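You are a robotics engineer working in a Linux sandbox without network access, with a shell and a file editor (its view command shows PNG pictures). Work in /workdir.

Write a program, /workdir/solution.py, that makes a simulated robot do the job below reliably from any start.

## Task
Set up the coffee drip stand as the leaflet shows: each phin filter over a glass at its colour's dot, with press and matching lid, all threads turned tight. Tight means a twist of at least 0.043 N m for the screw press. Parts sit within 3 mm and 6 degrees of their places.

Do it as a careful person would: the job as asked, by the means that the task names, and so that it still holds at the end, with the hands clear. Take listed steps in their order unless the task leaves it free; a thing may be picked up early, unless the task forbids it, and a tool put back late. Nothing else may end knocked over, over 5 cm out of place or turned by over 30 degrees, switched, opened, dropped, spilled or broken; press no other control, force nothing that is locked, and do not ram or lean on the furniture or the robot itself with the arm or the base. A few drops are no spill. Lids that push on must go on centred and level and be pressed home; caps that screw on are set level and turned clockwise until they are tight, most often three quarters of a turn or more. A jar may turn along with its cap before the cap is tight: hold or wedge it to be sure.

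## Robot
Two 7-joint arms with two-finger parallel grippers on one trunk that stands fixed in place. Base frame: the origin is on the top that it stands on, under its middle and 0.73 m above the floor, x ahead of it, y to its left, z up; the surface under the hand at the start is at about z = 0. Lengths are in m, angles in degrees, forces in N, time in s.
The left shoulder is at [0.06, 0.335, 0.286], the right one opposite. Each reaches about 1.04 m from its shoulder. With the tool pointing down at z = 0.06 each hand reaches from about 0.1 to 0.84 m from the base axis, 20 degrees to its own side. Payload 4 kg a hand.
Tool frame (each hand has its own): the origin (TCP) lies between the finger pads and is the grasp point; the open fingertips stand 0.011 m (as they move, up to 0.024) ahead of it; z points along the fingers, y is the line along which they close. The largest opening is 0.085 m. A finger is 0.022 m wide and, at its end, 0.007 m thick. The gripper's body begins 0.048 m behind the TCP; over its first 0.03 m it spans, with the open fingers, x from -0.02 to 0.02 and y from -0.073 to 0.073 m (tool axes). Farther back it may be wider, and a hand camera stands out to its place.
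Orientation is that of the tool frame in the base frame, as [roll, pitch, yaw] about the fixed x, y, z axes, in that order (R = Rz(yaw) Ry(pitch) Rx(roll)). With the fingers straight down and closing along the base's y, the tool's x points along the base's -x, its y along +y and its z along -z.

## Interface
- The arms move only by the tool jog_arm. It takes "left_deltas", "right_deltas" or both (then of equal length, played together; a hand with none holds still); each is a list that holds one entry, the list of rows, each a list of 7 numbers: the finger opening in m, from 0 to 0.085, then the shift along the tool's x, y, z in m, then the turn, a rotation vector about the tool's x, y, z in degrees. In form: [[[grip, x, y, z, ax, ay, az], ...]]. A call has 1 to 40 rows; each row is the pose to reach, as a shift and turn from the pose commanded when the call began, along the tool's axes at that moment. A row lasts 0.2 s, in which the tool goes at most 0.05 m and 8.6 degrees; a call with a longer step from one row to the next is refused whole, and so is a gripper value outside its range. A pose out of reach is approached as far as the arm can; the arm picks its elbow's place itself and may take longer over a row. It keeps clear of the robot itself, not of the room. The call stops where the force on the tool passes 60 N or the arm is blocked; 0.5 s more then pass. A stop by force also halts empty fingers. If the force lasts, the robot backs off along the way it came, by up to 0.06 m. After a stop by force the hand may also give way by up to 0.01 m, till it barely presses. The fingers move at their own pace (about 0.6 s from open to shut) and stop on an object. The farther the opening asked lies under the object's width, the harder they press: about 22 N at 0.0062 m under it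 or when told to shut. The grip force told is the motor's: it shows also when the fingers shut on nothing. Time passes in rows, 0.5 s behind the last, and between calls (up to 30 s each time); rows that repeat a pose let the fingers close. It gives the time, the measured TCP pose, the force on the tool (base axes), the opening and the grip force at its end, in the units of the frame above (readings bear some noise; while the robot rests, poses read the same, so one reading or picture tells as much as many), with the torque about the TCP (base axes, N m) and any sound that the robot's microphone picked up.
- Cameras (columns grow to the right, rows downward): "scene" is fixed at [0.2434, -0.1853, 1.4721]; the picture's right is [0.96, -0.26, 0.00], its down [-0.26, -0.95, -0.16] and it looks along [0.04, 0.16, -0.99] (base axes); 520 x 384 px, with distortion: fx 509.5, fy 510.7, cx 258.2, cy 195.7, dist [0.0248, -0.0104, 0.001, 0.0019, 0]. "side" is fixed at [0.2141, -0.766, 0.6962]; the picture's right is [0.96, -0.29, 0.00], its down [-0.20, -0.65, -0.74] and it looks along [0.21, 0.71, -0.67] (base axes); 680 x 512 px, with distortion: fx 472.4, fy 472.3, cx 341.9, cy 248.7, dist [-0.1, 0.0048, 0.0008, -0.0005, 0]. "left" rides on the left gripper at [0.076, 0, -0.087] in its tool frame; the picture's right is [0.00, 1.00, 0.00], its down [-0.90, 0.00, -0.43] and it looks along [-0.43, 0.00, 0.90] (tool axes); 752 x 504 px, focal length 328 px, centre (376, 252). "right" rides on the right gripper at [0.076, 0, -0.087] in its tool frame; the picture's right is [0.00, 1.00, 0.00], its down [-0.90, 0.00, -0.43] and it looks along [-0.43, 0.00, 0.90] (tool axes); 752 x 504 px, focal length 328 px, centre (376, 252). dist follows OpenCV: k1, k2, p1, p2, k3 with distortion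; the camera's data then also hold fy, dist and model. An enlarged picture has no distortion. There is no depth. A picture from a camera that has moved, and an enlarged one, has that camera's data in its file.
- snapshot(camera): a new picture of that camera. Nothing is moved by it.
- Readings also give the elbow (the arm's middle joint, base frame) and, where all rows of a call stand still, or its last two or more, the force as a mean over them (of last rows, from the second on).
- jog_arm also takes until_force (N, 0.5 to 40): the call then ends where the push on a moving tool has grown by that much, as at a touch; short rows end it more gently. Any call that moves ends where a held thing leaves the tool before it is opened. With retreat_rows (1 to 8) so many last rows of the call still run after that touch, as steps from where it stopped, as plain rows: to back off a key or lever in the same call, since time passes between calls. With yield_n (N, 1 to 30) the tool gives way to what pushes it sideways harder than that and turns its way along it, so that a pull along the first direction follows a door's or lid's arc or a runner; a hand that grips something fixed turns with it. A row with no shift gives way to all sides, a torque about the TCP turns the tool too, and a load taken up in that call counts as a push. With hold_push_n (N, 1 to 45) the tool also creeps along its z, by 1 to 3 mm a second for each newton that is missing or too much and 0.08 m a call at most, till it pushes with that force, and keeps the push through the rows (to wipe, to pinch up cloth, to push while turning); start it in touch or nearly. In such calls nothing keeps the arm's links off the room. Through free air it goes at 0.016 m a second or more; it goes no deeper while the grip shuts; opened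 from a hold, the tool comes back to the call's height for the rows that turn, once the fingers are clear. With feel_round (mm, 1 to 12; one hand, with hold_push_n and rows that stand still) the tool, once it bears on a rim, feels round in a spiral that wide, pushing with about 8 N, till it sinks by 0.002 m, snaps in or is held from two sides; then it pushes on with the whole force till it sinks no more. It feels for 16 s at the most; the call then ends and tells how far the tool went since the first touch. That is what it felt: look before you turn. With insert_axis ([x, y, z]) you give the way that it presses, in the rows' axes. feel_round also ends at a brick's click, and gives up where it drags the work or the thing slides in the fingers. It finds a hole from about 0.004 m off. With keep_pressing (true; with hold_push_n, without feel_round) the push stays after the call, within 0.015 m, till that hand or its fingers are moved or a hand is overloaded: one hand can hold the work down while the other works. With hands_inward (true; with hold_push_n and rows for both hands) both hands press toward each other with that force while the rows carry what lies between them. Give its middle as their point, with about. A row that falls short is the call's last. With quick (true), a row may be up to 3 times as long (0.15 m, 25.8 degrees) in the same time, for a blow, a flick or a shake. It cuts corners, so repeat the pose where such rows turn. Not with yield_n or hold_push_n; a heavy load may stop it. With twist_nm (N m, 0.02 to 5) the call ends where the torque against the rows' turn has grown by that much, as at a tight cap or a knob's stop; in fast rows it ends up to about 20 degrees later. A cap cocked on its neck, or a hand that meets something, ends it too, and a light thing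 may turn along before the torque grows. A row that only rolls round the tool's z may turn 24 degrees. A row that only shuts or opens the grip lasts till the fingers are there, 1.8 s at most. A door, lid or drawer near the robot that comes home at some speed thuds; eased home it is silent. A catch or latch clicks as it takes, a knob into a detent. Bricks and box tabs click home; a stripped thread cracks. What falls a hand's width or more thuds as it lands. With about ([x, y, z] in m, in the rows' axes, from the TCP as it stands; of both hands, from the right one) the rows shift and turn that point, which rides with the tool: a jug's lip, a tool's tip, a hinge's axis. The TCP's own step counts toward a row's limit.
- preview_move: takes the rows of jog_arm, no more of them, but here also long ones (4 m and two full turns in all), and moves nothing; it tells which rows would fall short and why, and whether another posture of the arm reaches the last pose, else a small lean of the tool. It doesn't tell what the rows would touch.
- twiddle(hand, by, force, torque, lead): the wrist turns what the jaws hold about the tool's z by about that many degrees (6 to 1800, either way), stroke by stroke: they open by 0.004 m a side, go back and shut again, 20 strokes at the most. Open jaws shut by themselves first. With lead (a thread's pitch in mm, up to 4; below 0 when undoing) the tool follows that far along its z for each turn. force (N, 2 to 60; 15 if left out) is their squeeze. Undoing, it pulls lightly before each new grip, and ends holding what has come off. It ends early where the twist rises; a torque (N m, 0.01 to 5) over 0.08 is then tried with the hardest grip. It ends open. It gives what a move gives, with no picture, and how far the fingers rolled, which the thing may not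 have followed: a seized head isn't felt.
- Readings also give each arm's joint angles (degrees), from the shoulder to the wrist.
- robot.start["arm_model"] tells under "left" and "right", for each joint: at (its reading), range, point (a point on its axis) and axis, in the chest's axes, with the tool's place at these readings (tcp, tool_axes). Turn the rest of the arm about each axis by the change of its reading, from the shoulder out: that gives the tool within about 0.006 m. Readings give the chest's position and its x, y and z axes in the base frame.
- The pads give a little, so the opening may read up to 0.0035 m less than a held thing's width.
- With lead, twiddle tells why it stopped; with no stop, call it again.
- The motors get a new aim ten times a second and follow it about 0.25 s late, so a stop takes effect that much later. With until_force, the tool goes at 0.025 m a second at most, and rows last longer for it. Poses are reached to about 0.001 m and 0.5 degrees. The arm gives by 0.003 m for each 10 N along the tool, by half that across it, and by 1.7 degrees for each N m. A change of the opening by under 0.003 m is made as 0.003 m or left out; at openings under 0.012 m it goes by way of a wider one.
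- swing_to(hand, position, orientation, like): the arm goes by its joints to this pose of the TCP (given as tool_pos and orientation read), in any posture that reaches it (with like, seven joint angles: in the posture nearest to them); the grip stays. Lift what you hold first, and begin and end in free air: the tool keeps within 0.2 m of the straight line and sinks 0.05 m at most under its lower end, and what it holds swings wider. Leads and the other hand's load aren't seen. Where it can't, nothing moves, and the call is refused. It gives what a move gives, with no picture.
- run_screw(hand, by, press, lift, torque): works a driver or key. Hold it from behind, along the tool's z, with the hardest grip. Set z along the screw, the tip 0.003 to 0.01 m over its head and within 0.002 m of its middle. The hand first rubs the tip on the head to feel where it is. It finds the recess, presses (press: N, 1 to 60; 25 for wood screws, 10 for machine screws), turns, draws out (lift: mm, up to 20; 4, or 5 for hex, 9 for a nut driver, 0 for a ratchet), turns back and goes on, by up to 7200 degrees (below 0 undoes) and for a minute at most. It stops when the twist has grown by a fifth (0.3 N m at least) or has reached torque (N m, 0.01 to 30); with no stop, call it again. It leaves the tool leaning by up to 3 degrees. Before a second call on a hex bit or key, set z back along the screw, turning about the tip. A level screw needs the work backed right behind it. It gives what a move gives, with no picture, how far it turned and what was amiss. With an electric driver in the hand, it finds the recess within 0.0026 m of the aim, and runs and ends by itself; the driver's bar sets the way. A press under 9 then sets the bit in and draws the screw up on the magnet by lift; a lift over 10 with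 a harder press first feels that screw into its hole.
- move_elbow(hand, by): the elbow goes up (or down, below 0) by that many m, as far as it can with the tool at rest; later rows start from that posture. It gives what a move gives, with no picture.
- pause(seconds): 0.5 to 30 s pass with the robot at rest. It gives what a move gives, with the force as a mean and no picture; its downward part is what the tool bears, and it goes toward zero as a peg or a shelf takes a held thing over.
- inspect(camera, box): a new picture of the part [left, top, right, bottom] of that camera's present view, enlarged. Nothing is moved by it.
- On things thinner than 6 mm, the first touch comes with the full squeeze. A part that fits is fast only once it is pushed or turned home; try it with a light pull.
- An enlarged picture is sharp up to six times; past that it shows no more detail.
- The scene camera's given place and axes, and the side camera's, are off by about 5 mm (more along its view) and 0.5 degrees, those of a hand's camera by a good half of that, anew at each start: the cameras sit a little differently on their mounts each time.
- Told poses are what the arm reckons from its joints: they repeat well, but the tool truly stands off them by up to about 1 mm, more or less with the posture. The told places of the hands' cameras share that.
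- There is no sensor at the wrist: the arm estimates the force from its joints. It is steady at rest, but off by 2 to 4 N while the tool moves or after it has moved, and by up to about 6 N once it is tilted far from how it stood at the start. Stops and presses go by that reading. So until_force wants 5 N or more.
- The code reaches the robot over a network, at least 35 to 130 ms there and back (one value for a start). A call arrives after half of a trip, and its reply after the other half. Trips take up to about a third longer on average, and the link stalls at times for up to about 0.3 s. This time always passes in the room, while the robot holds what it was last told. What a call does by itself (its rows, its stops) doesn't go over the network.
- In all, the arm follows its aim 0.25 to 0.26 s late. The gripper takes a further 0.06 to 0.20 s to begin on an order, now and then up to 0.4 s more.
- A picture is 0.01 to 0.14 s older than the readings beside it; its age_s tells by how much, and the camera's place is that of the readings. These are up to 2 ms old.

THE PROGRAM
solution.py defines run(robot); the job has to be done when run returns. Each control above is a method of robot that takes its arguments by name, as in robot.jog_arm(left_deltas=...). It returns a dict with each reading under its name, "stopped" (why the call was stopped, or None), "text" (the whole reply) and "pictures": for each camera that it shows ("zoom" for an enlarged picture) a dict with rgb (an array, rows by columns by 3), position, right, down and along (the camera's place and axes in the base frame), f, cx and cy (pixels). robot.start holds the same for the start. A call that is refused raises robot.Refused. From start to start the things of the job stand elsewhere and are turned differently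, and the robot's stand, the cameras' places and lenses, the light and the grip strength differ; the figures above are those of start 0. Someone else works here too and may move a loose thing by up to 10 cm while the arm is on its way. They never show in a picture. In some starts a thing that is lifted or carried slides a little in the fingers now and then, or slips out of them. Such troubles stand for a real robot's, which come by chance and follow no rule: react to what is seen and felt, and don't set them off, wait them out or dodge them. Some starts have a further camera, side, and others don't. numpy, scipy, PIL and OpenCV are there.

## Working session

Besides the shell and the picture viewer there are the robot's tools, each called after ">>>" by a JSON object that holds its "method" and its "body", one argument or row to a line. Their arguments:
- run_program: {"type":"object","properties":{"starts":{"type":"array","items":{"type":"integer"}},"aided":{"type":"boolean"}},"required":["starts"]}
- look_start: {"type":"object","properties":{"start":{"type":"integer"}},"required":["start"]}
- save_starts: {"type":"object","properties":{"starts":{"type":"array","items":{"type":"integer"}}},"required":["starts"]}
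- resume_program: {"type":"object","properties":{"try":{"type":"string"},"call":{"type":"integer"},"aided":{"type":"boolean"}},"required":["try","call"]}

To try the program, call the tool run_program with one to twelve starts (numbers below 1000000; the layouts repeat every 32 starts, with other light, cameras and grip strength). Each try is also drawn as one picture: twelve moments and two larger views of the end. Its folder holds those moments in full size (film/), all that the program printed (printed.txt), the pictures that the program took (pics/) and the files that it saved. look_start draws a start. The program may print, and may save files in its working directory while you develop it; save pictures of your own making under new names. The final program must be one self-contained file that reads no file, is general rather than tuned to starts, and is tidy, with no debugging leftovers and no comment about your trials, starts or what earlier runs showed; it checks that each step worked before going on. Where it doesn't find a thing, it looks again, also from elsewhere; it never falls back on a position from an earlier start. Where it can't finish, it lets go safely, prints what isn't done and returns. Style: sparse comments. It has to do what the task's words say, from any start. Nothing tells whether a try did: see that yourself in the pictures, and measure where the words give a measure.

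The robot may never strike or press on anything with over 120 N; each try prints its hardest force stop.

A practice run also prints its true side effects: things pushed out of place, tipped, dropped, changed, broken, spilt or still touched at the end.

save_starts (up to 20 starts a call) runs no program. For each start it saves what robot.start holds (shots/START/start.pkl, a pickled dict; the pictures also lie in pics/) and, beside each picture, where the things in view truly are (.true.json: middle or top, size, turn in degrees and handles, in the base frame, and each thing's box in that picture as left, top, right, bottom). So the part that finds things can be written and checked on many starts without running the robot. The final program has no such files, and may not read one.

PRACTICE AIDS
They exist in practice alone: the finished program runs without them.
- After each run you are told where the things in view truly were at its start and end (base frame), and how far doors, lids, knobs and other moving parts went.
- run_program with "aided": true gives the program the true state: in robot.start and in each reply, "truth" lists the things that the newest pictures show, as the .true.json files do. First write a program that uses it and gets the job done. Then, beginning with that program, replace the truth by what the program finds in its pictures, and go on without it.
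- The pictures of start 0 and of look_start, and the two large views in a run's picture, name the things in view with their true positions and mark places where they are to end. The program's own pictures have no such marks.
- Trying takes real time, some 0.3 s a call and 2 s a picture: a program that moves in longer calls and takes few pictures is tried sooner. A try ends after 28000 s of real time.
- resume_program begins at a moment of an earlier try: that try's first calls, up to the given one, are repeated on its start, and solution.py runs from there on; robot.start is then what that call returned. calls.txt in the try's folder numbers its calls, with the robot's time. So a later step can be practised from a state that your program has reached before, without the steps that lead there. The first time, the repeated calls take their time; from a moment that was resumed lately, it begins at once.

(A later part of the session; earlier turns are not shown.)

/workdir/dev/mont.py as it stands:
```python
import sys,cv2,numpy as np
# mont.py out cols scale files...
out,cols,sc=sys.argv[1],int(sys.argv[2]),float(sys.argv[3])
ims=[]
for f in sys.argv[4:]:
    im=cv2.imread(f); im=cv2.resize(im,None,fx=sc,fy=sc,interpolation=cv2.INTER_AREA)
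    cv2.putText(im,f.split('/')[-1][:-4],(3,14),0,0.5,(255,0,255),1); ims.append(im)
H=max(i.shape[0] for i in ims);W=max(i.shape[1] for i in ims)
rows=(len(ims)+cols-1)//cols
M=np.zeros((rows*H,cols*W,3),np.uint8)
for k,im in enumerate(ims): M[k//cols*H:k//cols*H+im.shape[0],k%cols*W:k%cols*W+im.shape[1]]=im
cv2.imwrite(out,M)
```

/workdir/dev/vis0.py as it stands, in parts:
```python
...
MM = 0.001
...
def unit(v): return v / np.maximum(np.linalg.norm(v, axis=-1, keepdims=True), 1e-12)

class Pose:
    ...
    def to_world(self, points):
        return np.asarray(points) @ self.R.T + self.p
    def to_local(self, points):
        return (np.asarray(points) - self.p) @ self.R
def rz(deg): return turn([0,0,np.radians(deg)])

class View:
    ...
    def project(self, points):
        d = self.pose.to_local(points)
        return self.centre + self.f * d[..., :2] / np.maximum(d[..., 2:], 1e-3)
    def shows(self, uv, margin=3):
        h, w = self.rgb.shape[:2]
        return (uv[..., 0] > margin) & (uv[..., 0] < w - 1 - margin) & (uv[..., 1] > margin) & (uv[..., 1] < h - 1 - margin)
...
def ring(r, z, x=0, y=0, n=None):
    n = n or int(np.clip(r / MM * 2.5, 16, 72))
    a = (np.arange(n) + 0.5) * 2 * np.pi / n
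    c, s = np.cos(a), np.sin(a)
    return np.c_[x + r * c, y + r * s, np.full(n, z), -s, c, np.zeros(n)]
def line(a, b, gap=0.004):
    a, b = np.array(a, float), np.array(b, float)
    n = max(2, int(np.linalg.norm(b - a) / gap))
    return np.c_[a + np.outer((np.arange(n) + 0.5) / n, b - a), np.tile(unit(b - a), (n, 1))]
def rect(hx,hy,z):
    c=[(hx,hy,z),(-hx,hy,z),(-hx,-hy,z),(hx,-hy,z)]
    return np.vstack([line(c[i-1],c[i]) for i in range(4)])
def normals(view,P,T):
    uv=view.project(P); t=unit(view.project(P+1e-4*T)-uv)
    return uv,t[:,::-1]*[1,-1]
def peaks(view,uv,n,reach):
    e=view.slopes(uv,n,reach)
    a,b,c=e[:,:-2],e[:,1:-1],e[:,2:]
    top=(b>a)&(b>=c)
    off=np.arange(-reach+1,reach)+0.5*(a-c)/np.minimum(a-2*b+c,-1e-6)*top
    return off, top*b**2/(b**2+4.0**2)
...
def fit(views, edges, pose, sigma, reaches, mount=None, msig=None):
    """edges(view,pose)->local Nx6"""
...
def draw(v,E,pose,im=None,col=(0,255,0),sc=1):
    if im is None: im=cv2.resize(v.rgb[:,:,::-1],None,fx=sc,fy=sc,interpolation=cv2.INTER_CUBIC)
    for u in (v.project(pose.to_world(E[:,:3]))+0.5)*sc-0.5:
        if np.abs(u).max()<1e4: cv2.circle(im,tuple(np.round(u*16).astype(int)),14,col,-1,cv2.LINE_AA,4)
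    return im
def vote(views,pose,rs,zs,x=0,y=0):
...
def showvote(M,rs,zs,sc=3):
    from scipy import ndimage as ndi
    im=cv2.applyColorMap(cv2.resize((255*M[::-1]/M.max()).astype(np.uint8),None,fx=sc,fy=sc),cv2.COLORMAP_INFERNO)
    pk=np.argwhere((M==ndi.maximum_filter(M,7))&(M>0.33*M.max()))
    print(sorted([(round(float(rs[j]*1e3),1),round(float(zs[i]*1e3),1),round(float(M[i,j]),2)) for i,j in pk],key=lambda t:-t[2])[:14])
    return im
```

View /workdir/v/right.png

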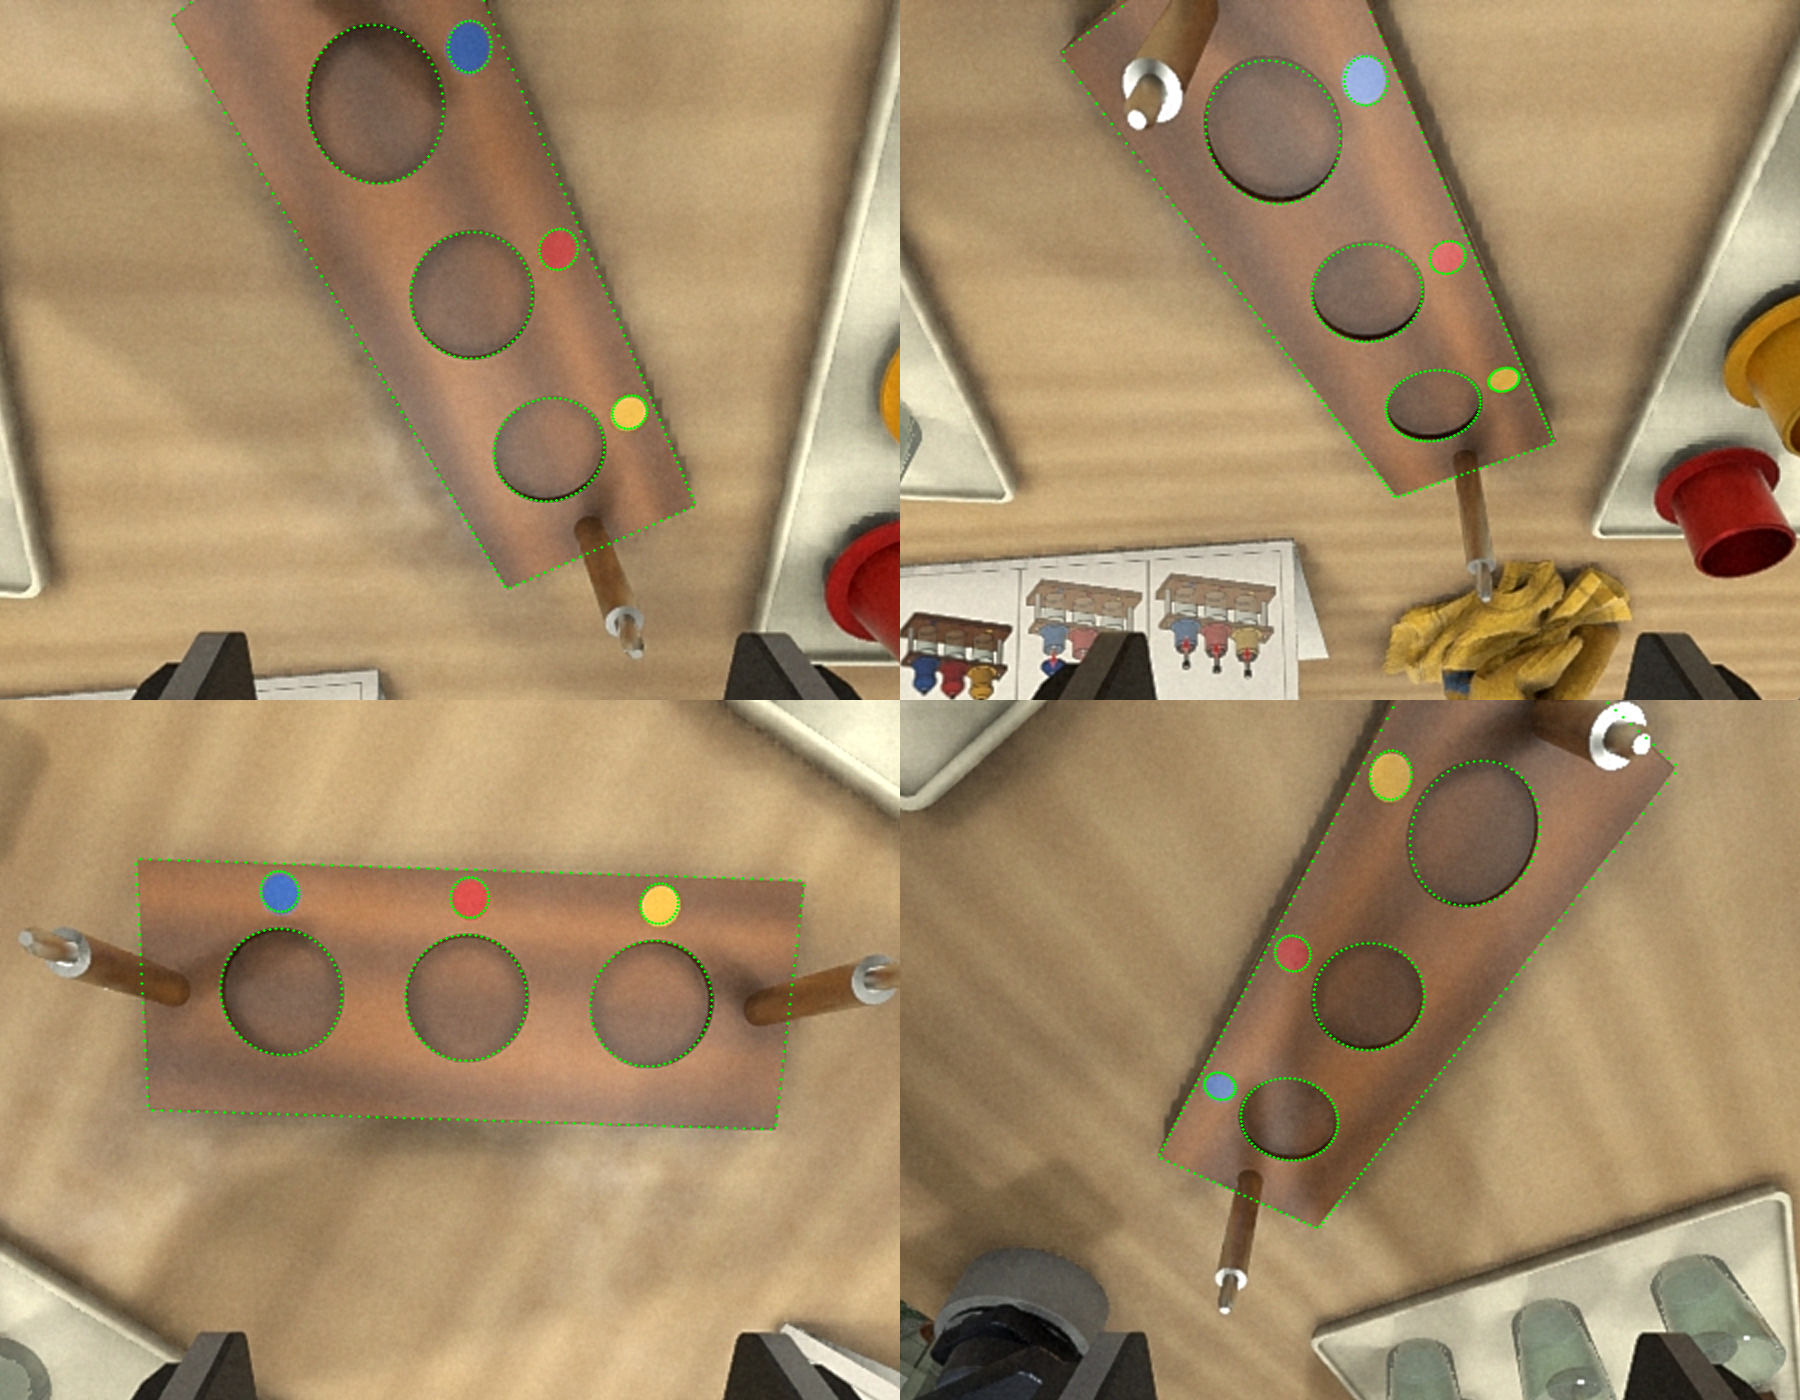

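```bash
cd /workdir; cat > dev/t3.py <<'EOF'
from vis0 import *
import pickle
log=pickle.load(open('runs/005_start0/log.pkl','rb'))
M=pickle.load(open('dev/M0.pkl','rb'))
S=[0.002,0.002,1e-6,1e-6,1e-6,1e-6]
out=[]
for tag,p,E,rmax,zmax in [('press',[0.301,-0.29,0.006],np.vstack([ring(0.023,0.003),ring(0.008,0.052)]),26,56),
    ('glass',[0.308,-0.204,0.006],np.vstack([ring(0.029,0.072)]),32,76),
    ('phin',[0.355,0.304,0.006],np.vstack([ring(0.037,0.012),ring(0.025,0.062)]),40,66),
    ('lid',[0.355,0.434,0.006],np.vstack([ring(0.031,0.006),ring(0.016,0.025)]),34,42)]:
    es=[e for e in log if e['tag']==tag]
    V=[View(e['pic'],M[e['hand']]) for e in es]
    for v in V: v.smooth=cv2.GaussianBlur(v.rgb.astype(np.float32),(0,0),1.8)*2
    pose,_,q,sd=fit(V,lambda v,p:E,Pose(p),S,[24,12])
    print(tag,pose.p,q)
    rs=np.arange(1,rmax,0.1)*MM;zs=np.arange(-4,zmax,0.2)*MM
    im=showvote(vote(V,pose,rs,zs),rs,zs,2)
    out.append(np.pad(im,((0,820-im.shape[0]),(0,820-im.shape[1]),(0,0))))
    cv2.imwrite(f'v/{tag}.png',np.vstack([np.hstack([draw(v,E,pose) for v in V[i:i+2]]) for i in (0,2)]))
cv2.imwrite('v/a.png',np.vstack([np.hstack(out[:2]),np.hstack(out[2:])]))
EOF
python3 dev/t3.py
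```

```text
press [ 0.30070261 -0.29075461  0.00599999] 0.296679
[(22.1, 2.0, 0.66), (22.9, 1.6, 0.61), (23.2, -1.2, 0.53), (23.0, -3.4, 0.52), (8.0, 50.8, 0.3), (8.1, 51.8, 0.29), (20.5, 9.6, 0.26), (24.2, 12.2, 0.26), (6.1, 2.6, 0.25), (5.4, 2.4, 0.24), (19.8, 12.4, 0.23), (5.2, -0.8, 0.22), (5.4, 0.2, 0.22), (5.9, 4.6, 0.22)]
glass [ 0.30787881 -0.20452724  0.00599998] 0.3018783
[(25.5, 2.0, 0.35), (28.8, 71.4, 0.32), (27.9, 73.4, 0.28), (29.4, 66.0, 0.25), (25.9, 71.6, 0.23), (28.7, 59.0, 0.17), (25.8, 68.4, 0.17), (18.1, 18.4, 0.16), (25.8, 46.2, 0.16), (27.6, 49.0, 0.16), (27.3, 52.2, 0.16), (27.2, 54.4, 0.16), (26.2, 75.8, 0.16), (22.2, 8.8, 0.15)]
phin [0.35595214 0.30484243 0.006     ] 0.22861858
[(27.0, 59.8, 0.5), (25.4, 62.6, 0.49), (27.4, 58.2, 0.47), (25.2, 60.8, 0.46), (26.4, 64.8, 0.46), (24.9, 59.8, 0.45), (1.6, 32.8, 0.44), (25.3, 57.2, 0.43), (37.1, 11.4, 0.39), (24.1, 65.6, 0.38), (1.2, 38.2, 0.34), (1.5, 29.0, 0.28), (25.9, 11.4, 0.27), (1.5, 27.4, 0.25)]
lid [0.35442793 0.43516499 0.006     ] 0.23855251
[(31.1, 6.2, 0.52), (17.5, 22.2, 0.46), (6.1, 34.6, 0.46), (7.1, 33.6, 0.44), (32.0, 2.6, 0.41), (31.2, -1.4, 0.28), (7.1, 25.6, 0.24)]
```

View /workdir/v/glass.png

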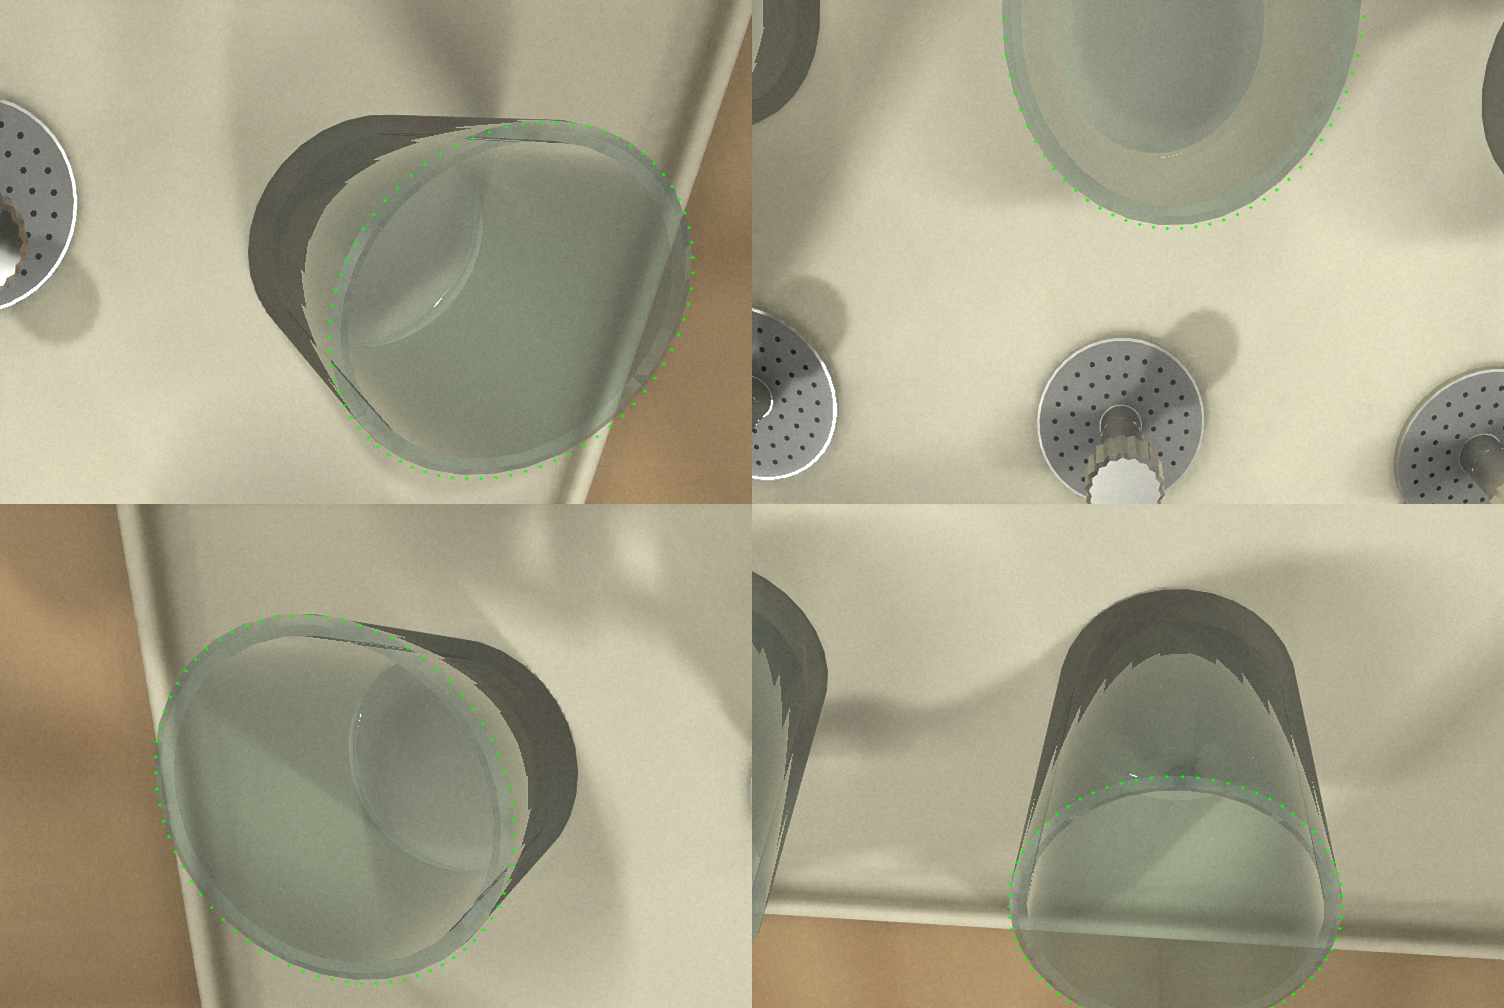

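View /workdir/v/phin.png

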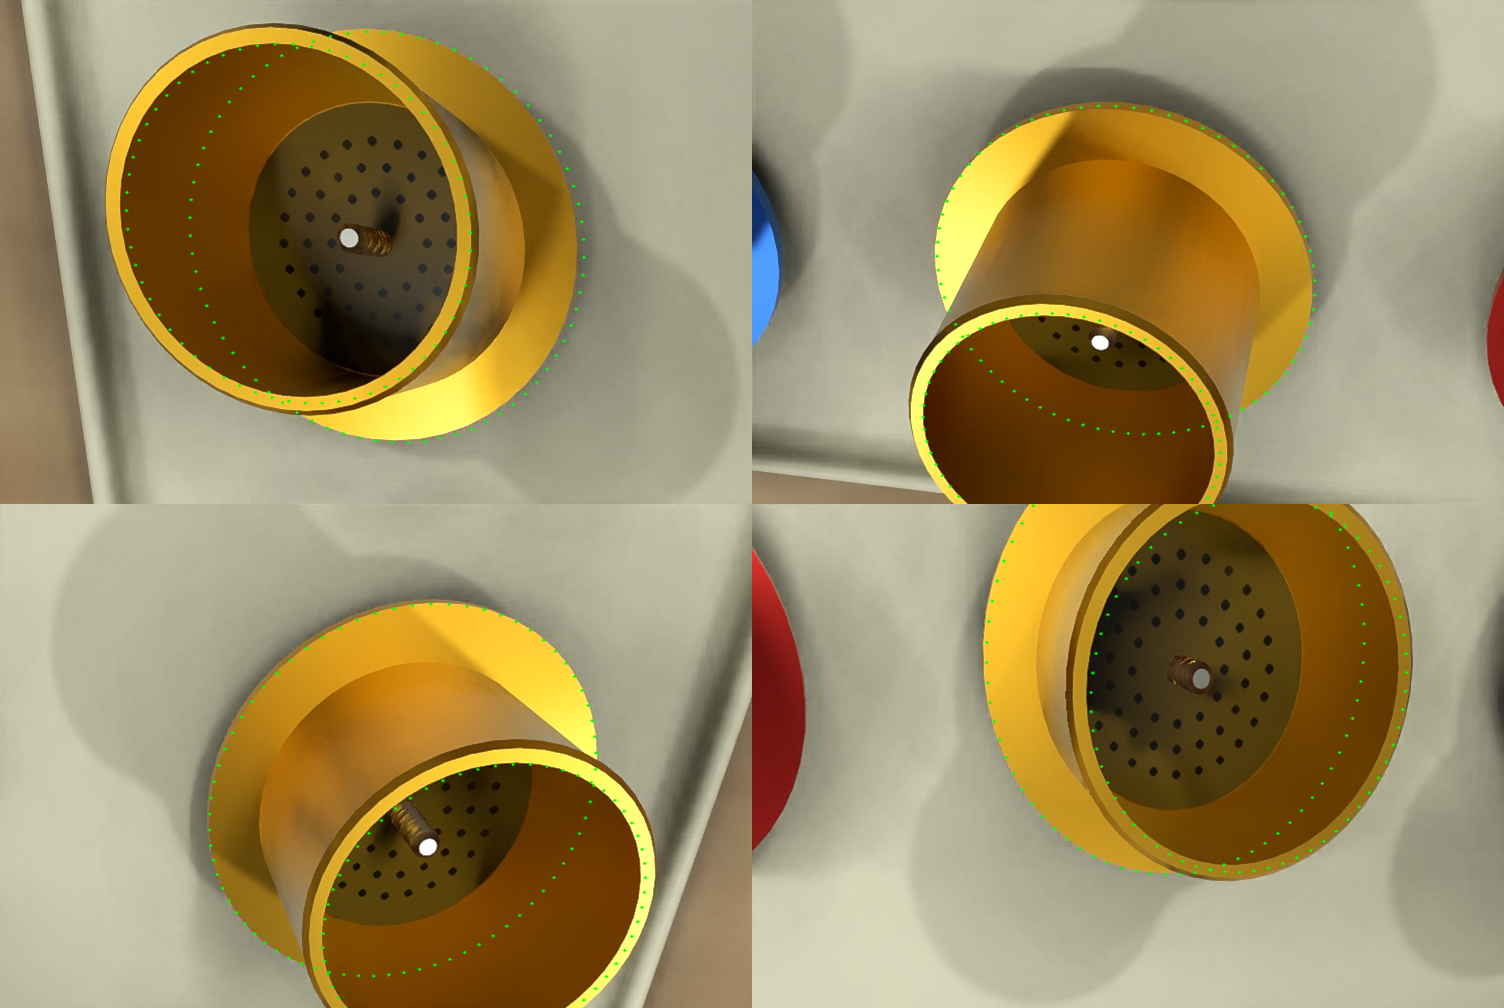

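```bash
cd /workdir; cat >> dev/vis0.py <<'EOF'

class Lathe:
    def __init__(self, profile, rings, walls, at=(0, 0, 0), clear=False):
        self.profile, self.rings, self.walls, self.at, self.clear = np.array(profile) * MM, rings, walls, np.array(at), clear
    def edges(self, eye, counts=None):
        eye = eye - self.at
        found = [ring(*self.profile[i], n=counts and counts[i]) for i in self.rings]
        for i in self.walls:
            (r0, z0), (r1, z1) = self.profile[i:i + 2]
            c = (r0 + (r1 - r0) / (z1 - z0) * (eye[2] - z0)) / max(np.hypot(*eye[:2]), 1e-6)
            if abs(c) < 0.95:
                for a in np.arctan2(eye[1], eye[0]) + np.arccos(c) * np.array([1, -1]):
                    A,B=np.array([r0 * np.cos(a), r0 * np.sin(a), z0]), np.array([r1 * np.cos(a), r1 * np.sin(a), z1])
                    found.append(line(A,B, 0.003 if not counts else np.linalg.norm(A-B)/12.5))
        return np.vstack(found) + np.r_[self.at, 0, 0, 0]
    def hides(self, points, eye):
        p, d = (points - self.at)[:, None], unit(eye - points)[:, None]
        (r0, z0), (r1, z1) = self.profile[:-1].T, self.profile[1:].T
        dz = np.where(z1 == z0, 1e-5, z1 - z0)
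        k = (r1 - r0) / dz
        r, dr = r0 - 1e-4 + k * (p[..., 2] - z0), k * d[..., 2]
        a = d[..., 0] ** 2 + d[..., 1] ** 2 - dr ** 2
        b = p[..., 0] * d[..., 0] + p[..., 1] * d[..., 1] - r * dr
        disc = b * b - a * (p[..., 0] ** 2 + p[..., 1] ** 2 - r * r)
        t = (np.array([1, -1])[:, None, None] * np.sqrt(np.abs(disc)) - b) / a
        s = (p[..., 2] + t * d[..., 2] - z0) / dz
        return ((disc > 0) & (t > 0.6 * MM) & (s >= 0) & (s <= 1)).any(axis=(0, 2))
EOF
cat > dev/t4.py <<'EOF'
from vis0 import *
import pickle,json,sys
log=pickle.load(open('runs/005_start0/log.pkl','rb'))
M=pickle.load(open('dev/M0.pkl','rb'))
def load(path):
    d=json.load(open(path+'.json')); d={k:np.array(v) if isinstance(v,list) else v for k,v in d.items()}
    d['rgb']=cv2.imread(path+'.png')[:,:,::-1].copy(); return d
r4='runs/004_start0/pics/'
cfg={
'phin':([(0,0),(20,0),(20,8),(37,8),(37,10),(27,13),(27,58),(28,60),(27.4,62),(25,62),(25,14),(3,14),(3,32),(1.6,34),(0,34)],[3,4,5,7,8,9,10,13],[5],[0.355,0.304,0.006],'left',[('031_zoom',None),('037_zoom',None)],[(3,0),(8,1),(9,1)]),
'lid':([(0,0),(31.5,0),(31.5,6),(17.5,24),(7,24),(7,36),(6,37),(0,37)],[1,2,3,4,5],[2,4],[0.355,0.434,0.006],'left',[('032_zoom',None),('038_zoom',None),('039_zoom',[0.462,0.434,0.006])],[(1,1),(1,0)]),
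'press':([(0,0),(23,0),(23,3),(5.5,3),(5.5,38),(8.6,38),(8.6,51),(7.8,52),(0,52)],[1,2,3,5,6,7],[3,5],[0.301,-0.29,0.006],'right',[('022_zoom',None),('026_zoom',None)],[(1,0),(2,0),(1,1)]),
'glass':([(0,0),(25.5,1),(28.8,71.5),(26,71.5)],[1,2,3],[1],[0.308,-0.204,0.006],'right',[('027_zoom',None)],[(2,1)]),
}
for tag in sys.argv[1:]:
    prof,rings,walls,p,hand,extra,fixed=cfg[tag]
    V=[View(e['pic'],M[hand]) for e in log if e['tag']==tag]; P=[Pose(p) for v in V]
    for n,q in extra: V.append(View(load(r4+n),M[hand])); P.append(Pose(q or p))
    prof=np.array(prof,float); counts=[int(np.clip(r*3,16,72)) for r,_ in prof]
    def edges(v,pose,prof=None,raw=False):
        L=Lathe(prof,rings,walls); eye=pose.to_local(v.pose.p); E=L.edges(eye,counts)
        vis=~L.hides(E[:,:3],eye)
        return (E,vis) if raw else E[vis]
    for it,reach in enumerate([16,12,10,8,6,4,4,4]):
        if it<2:
          for i,v in enumerate(V): P[i]=fit([v],lambda v,p:edges(v,p,prof),P[i],[0.002,0.002,0.0005,1e-6,1e-6,1e-6],[reach*2,reach])[0]
        n=prof.size; Js,OFF,W=[],[],[]
        for i,v in enumerate(V):
            E,vis=edges(v,P[i],prof,True); uv,nr=normals(v,P[i].to_world(E[:,:3]),E[:,3:]); ok=vis&v.shows(uv)
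            J=np.zeros((len(E),n+3*len(V)))
            for j in range(n):
                q=prof.copy().ravel(); q[j]+=0.01; E2=edges(v,P[i],q.reshape(-1,2),True)[0]
                if len(E2)==len(E): J[:,j]=((v.project(P[i].to_world(E2[:,:3]))-uv)*nr).sum(1)/0.01
            for j in range(3): J[:,n+3*i+j]=((v.project(P[i].to_world(E[:,:3])+np.eye(3)[j]*1e-5)-uv)*nr).sum(1)/0.01
            off,w=peaks(v,uv[ok],nr[ok],reach); Js.append(J[ok]);OFF.append(off);W.append(w)
        J,OFF,W=map(np.vstack,(Js,OFF,W)); pr=np.r_[np.full(n,1.0),np.full(3*len(V),0.5)]
        for a,b in fixed: pr[2*a+b]=1e-4
        x=np.zeros(len(pr))
        for s in np.geomspace(reach/2,1,8):
            k=W*np.exp(-0.5*((OFF-(J@x)[:,None])/s)**2); m=k.sum(1); aim=(k*OFF).sum(1)/(m+1e-9); w=m/(m+0.15)/(4*s*s)
            x=np.linalg.solve(J.T@(J*w[:,None])+np.diag(pr**-2.0),J.T@(w*aim))
        prof+=x[:n].reshape(-1,2)
        for i in range(len(V)): P[i]=Pose(P[i].p+x[n+3*i:n+3*i+3]*MM)
    print(tag,prof.round(2).tolist()); print(np.array([q.p*1e3 for q in P]).round(2))
    ims=[draw(v,edges(v,q,prof),q) for v,q in zip(V,P)]
    ims=ims[-4:]
    cv2.imwrite(f'v/{tag}.png',np.vstack([np.hstack(ims[:2]),np.hstack(ims[2:])]))
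EOF
python3 dev/t4.py phin lid press glass;  python3 dev/mont.py v/a.png 2 0.62 v/phin.png v/lid.png v/press.png v/glass.png
```

```text
phin [[0.0, 0.0], [20.0, 0.0], [20.0, 8.0], [37.0, 10.34], [37.02, 10.36], [27.13, 13.69], [27.07, 58.0], [27.54, 60.42], [26.71, 62.0], [24.6, 62.0], [24.43, 14.27], [3.0, 14.0], [3.0, 32.0], [1.54, 33.0], [0.0, 34.0]]
[[355.43 303.29   5.35]
 [355.45 304.68   5.82]
 [356.48 305.36   6.04]
 [356.92 304.11   5.89]
 [355.38 302.85   6.08]
 [355.54 304.64   5.07]]
lid [[0.0, 0.0], [31.5, -0.0], [31.35, 7.78], [17.73, 23.89], [7.02, 26.69], [7.01, 35.05], [6.0, 37.0], [0.0, 37.0]]
[[354.21 434.42   3.49]
 [353.42 434.07   2.49]
 [353.72 435.91   2.46]
 [354.45 436.03   3.37]
 [354.22 434.8    4.43]
 [357.59 433.08   2.67]
 [465.3  434.06   2.93]]
press [[0.0, 0.0], [23.0, -0.0], [23.0, 2.82], [5.52, 2.02], [5.5, 38.0], [9.52, 39.59], [9.15, 51.25], [8.12, 52.25], [0.0, 52.0]]
[[ 301.07 -290.7     2.3 ]
 [ 300.77 -291.66    2.71]
 [ 300.73 -290.69    3.01]
 [ 300.79 -290.07    2.96]
 [ 301.73 -291.1     3.18]
 [ 301.39 -292.85    4.18]]
glass [[0.0, 0.0], [25.31, 0.95], [28.92, 71.5], [25.9, 71.51]]
[[ 307.51 -204.34    5.6 ]
 [ 307.53 -204.16    5.55]
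 [ 308.18 -203.95    5.62]
 [ 307.83 -204.31    5.88]
 [ 307.03 -204.53    5.71]]
```

View /workdir/v/a.png

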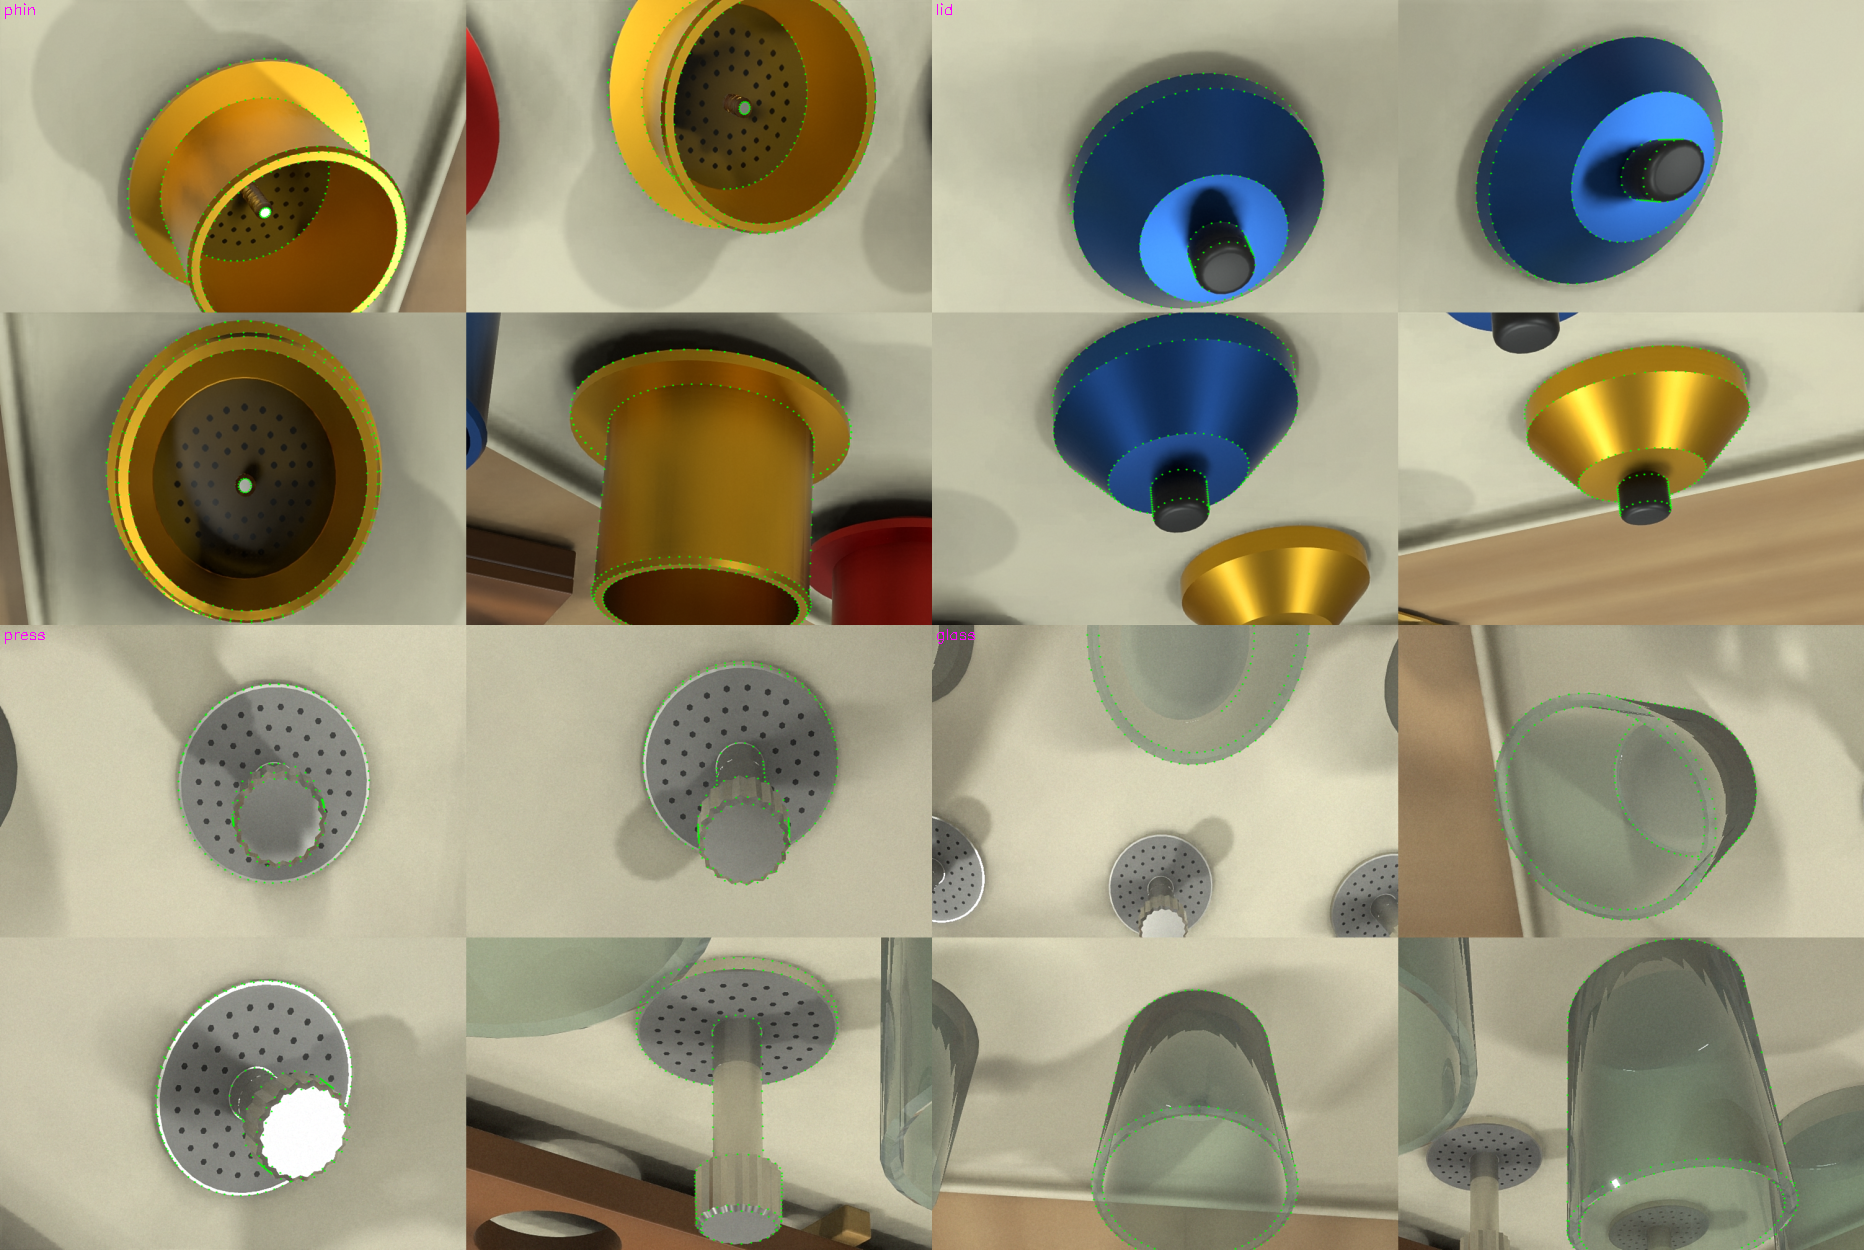

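```bash
cd /workdir; cat > dev/t5.py <<'EOF'
from vis0 import *
import pickle,json,sys
log=pickle.load(open('runs/005_start0/log.pkl','rb'))
M=pickle.load(open('dev/M0.pkl','rb'))
V=[View(e['pic'],M['right']) for e in log if e['tag']=='shelf']
E=np.vstack([rect(0.14,0.028,0.012)]+[ring(0.021,0.012,k*0.08) for k in(-1,0,1)]+[ring(0.005,0.012,k*0.126) for k in(-1,1)])
for v in V:
    pose,_,q,sd=fit([v],lambda v,p:E,Pose([0.294,-0.381,0.015],rz(-4)),[0.002,0.002,0.002,1e-3,1e-3,0.02],[16,8,4])
    print(pose.p,q)
    rs=np.arange(15,25,0.05)*MM;zs=np.arange(-2,15,0.2)*MM
    showvote(vote([v],pose,rs,zs),rs,zs)
    rs=np.arange(2,8,0.05)*MM;zs=np.arange(8,15,0.2)*MM
    showvote(vote([v],pose,rs,zs,0.126)+vote([v],pose,rs,zs,-0.126),rs,zs)
cv2.imwrite('v/a.png',draw(v,E,pose,sc=2))
EOF
python3 dev/t5.py; sed -i "s/\[(1,1),(1,0)\]/[(1,1)]/; s/\[(1,0),(2,0),(1,1)\]/[(1,1)]/; s/np.full(3\*len(V),0.5)/np.tile([0.5,0.5,0.03],len(V))/; s/\[0.002,0.002,0.0005,/[0.002,0.002,0.00001,/" dev/t4.py; python3 dev/t4.py lid press
```

```text
[ 0.29335183 -0.38189109  0.01219138] 0.85085946
[(20.9, 12.0, 0.63), (19.0, 4.8, 0.24), (19.4, 5.8, 0.24), (20.5, 0.6, 0.22)]
[]
[ 0.29341488 -0.38186982  0.01333269] 0.85739005
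[(20.7, 12.0, 0.68), (17.1, 5.8, 0.34), (20.9, -0.2, 0.27), (24.8, 5.8, 0.26), (25.0, 5.8, 0.26), (24.5, 6.4, 0.26), (15.7, 3.6, 0.24), (16.0, 4.0, 0.24), (15.0, 1.8, 0.23), (19.5, 2.8, 0.23), (18.4, 4.0, 0.23)]
[(4.5, 12.8, 1.13)]
[ 0.29380729 -0.38165488  0.01348072] 0.8965692
[(20.8, 12.2, 0.68), (18.6, 5.0, 0.31), (20.3, 1.2, 0.29), (20.0, 2.0, 0.29), (19.6, 3.2, 0.29), (17.4, 2.2, 0.27), (23.0, 6.8, 0.27), (25.0, 2.8, 0.26), (16.7, 0.4, 0.22)]
[]
[ 0.29345959 -0.38154069  0.01353477] 0.8822781
[(21.1, 9.8, 0.32)]
[(4.7, 13.8, 0.8)]
lid [[0.0, 0.0], [30.94, -0.0], [30.93, 7.85], [17.5, 23.68], [6.93, 26.5], [6.92, 34.71], [6.0, 37.0], [0.0, 37.0]]
[[354.34 433.58   6.08]
 [354.03 434.34   5.95]
 [354.99 434.95   5.93]
 [355.08 434.27   6.06]
 [354.17 433.62   6.16]
 [353.43 434.19   5.86]
 [459.56 435.07   5.91]]
press [[0.0, 0.0], [22.57, -0.0], [22.71, 3.03], [5.45, 2.18], [5.44, 38.0], [9.39, 39.34], [9.03, 50.86], [8.01, 51.84], [0.0, 52.0]]
[[ 300.51 -290.82    5.98]
 [ 300.67 -290.54    6.  ]
 [ 301.17 -290.6     6.01]
 [ 300.85 -291.11    6.01]
 [ 300.92 -291.06    6.01]
 [ 299.87 -290.37    5.99]]/workdir/dev/vis0.py:119: RuntimeWarning: invalid value encountered in divide
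  im=cv2.applyColorMap(cv2.resize((255*M[::-1]/M.max()).astype(np.uint8),None,fx=sc,fy=sc),cv2.COLORMAP_INFERNO)
/workdir/dev/vis0.py:119: RuntimeWarning: invalid value encountered in cast
  im=cv2.applyColorMap(cv2.resize((255*M[::-1]/M.max()).astype(np.uint8),None,fx=sc,fy=sc),cv2.COLORMAP_INFERNO)
```

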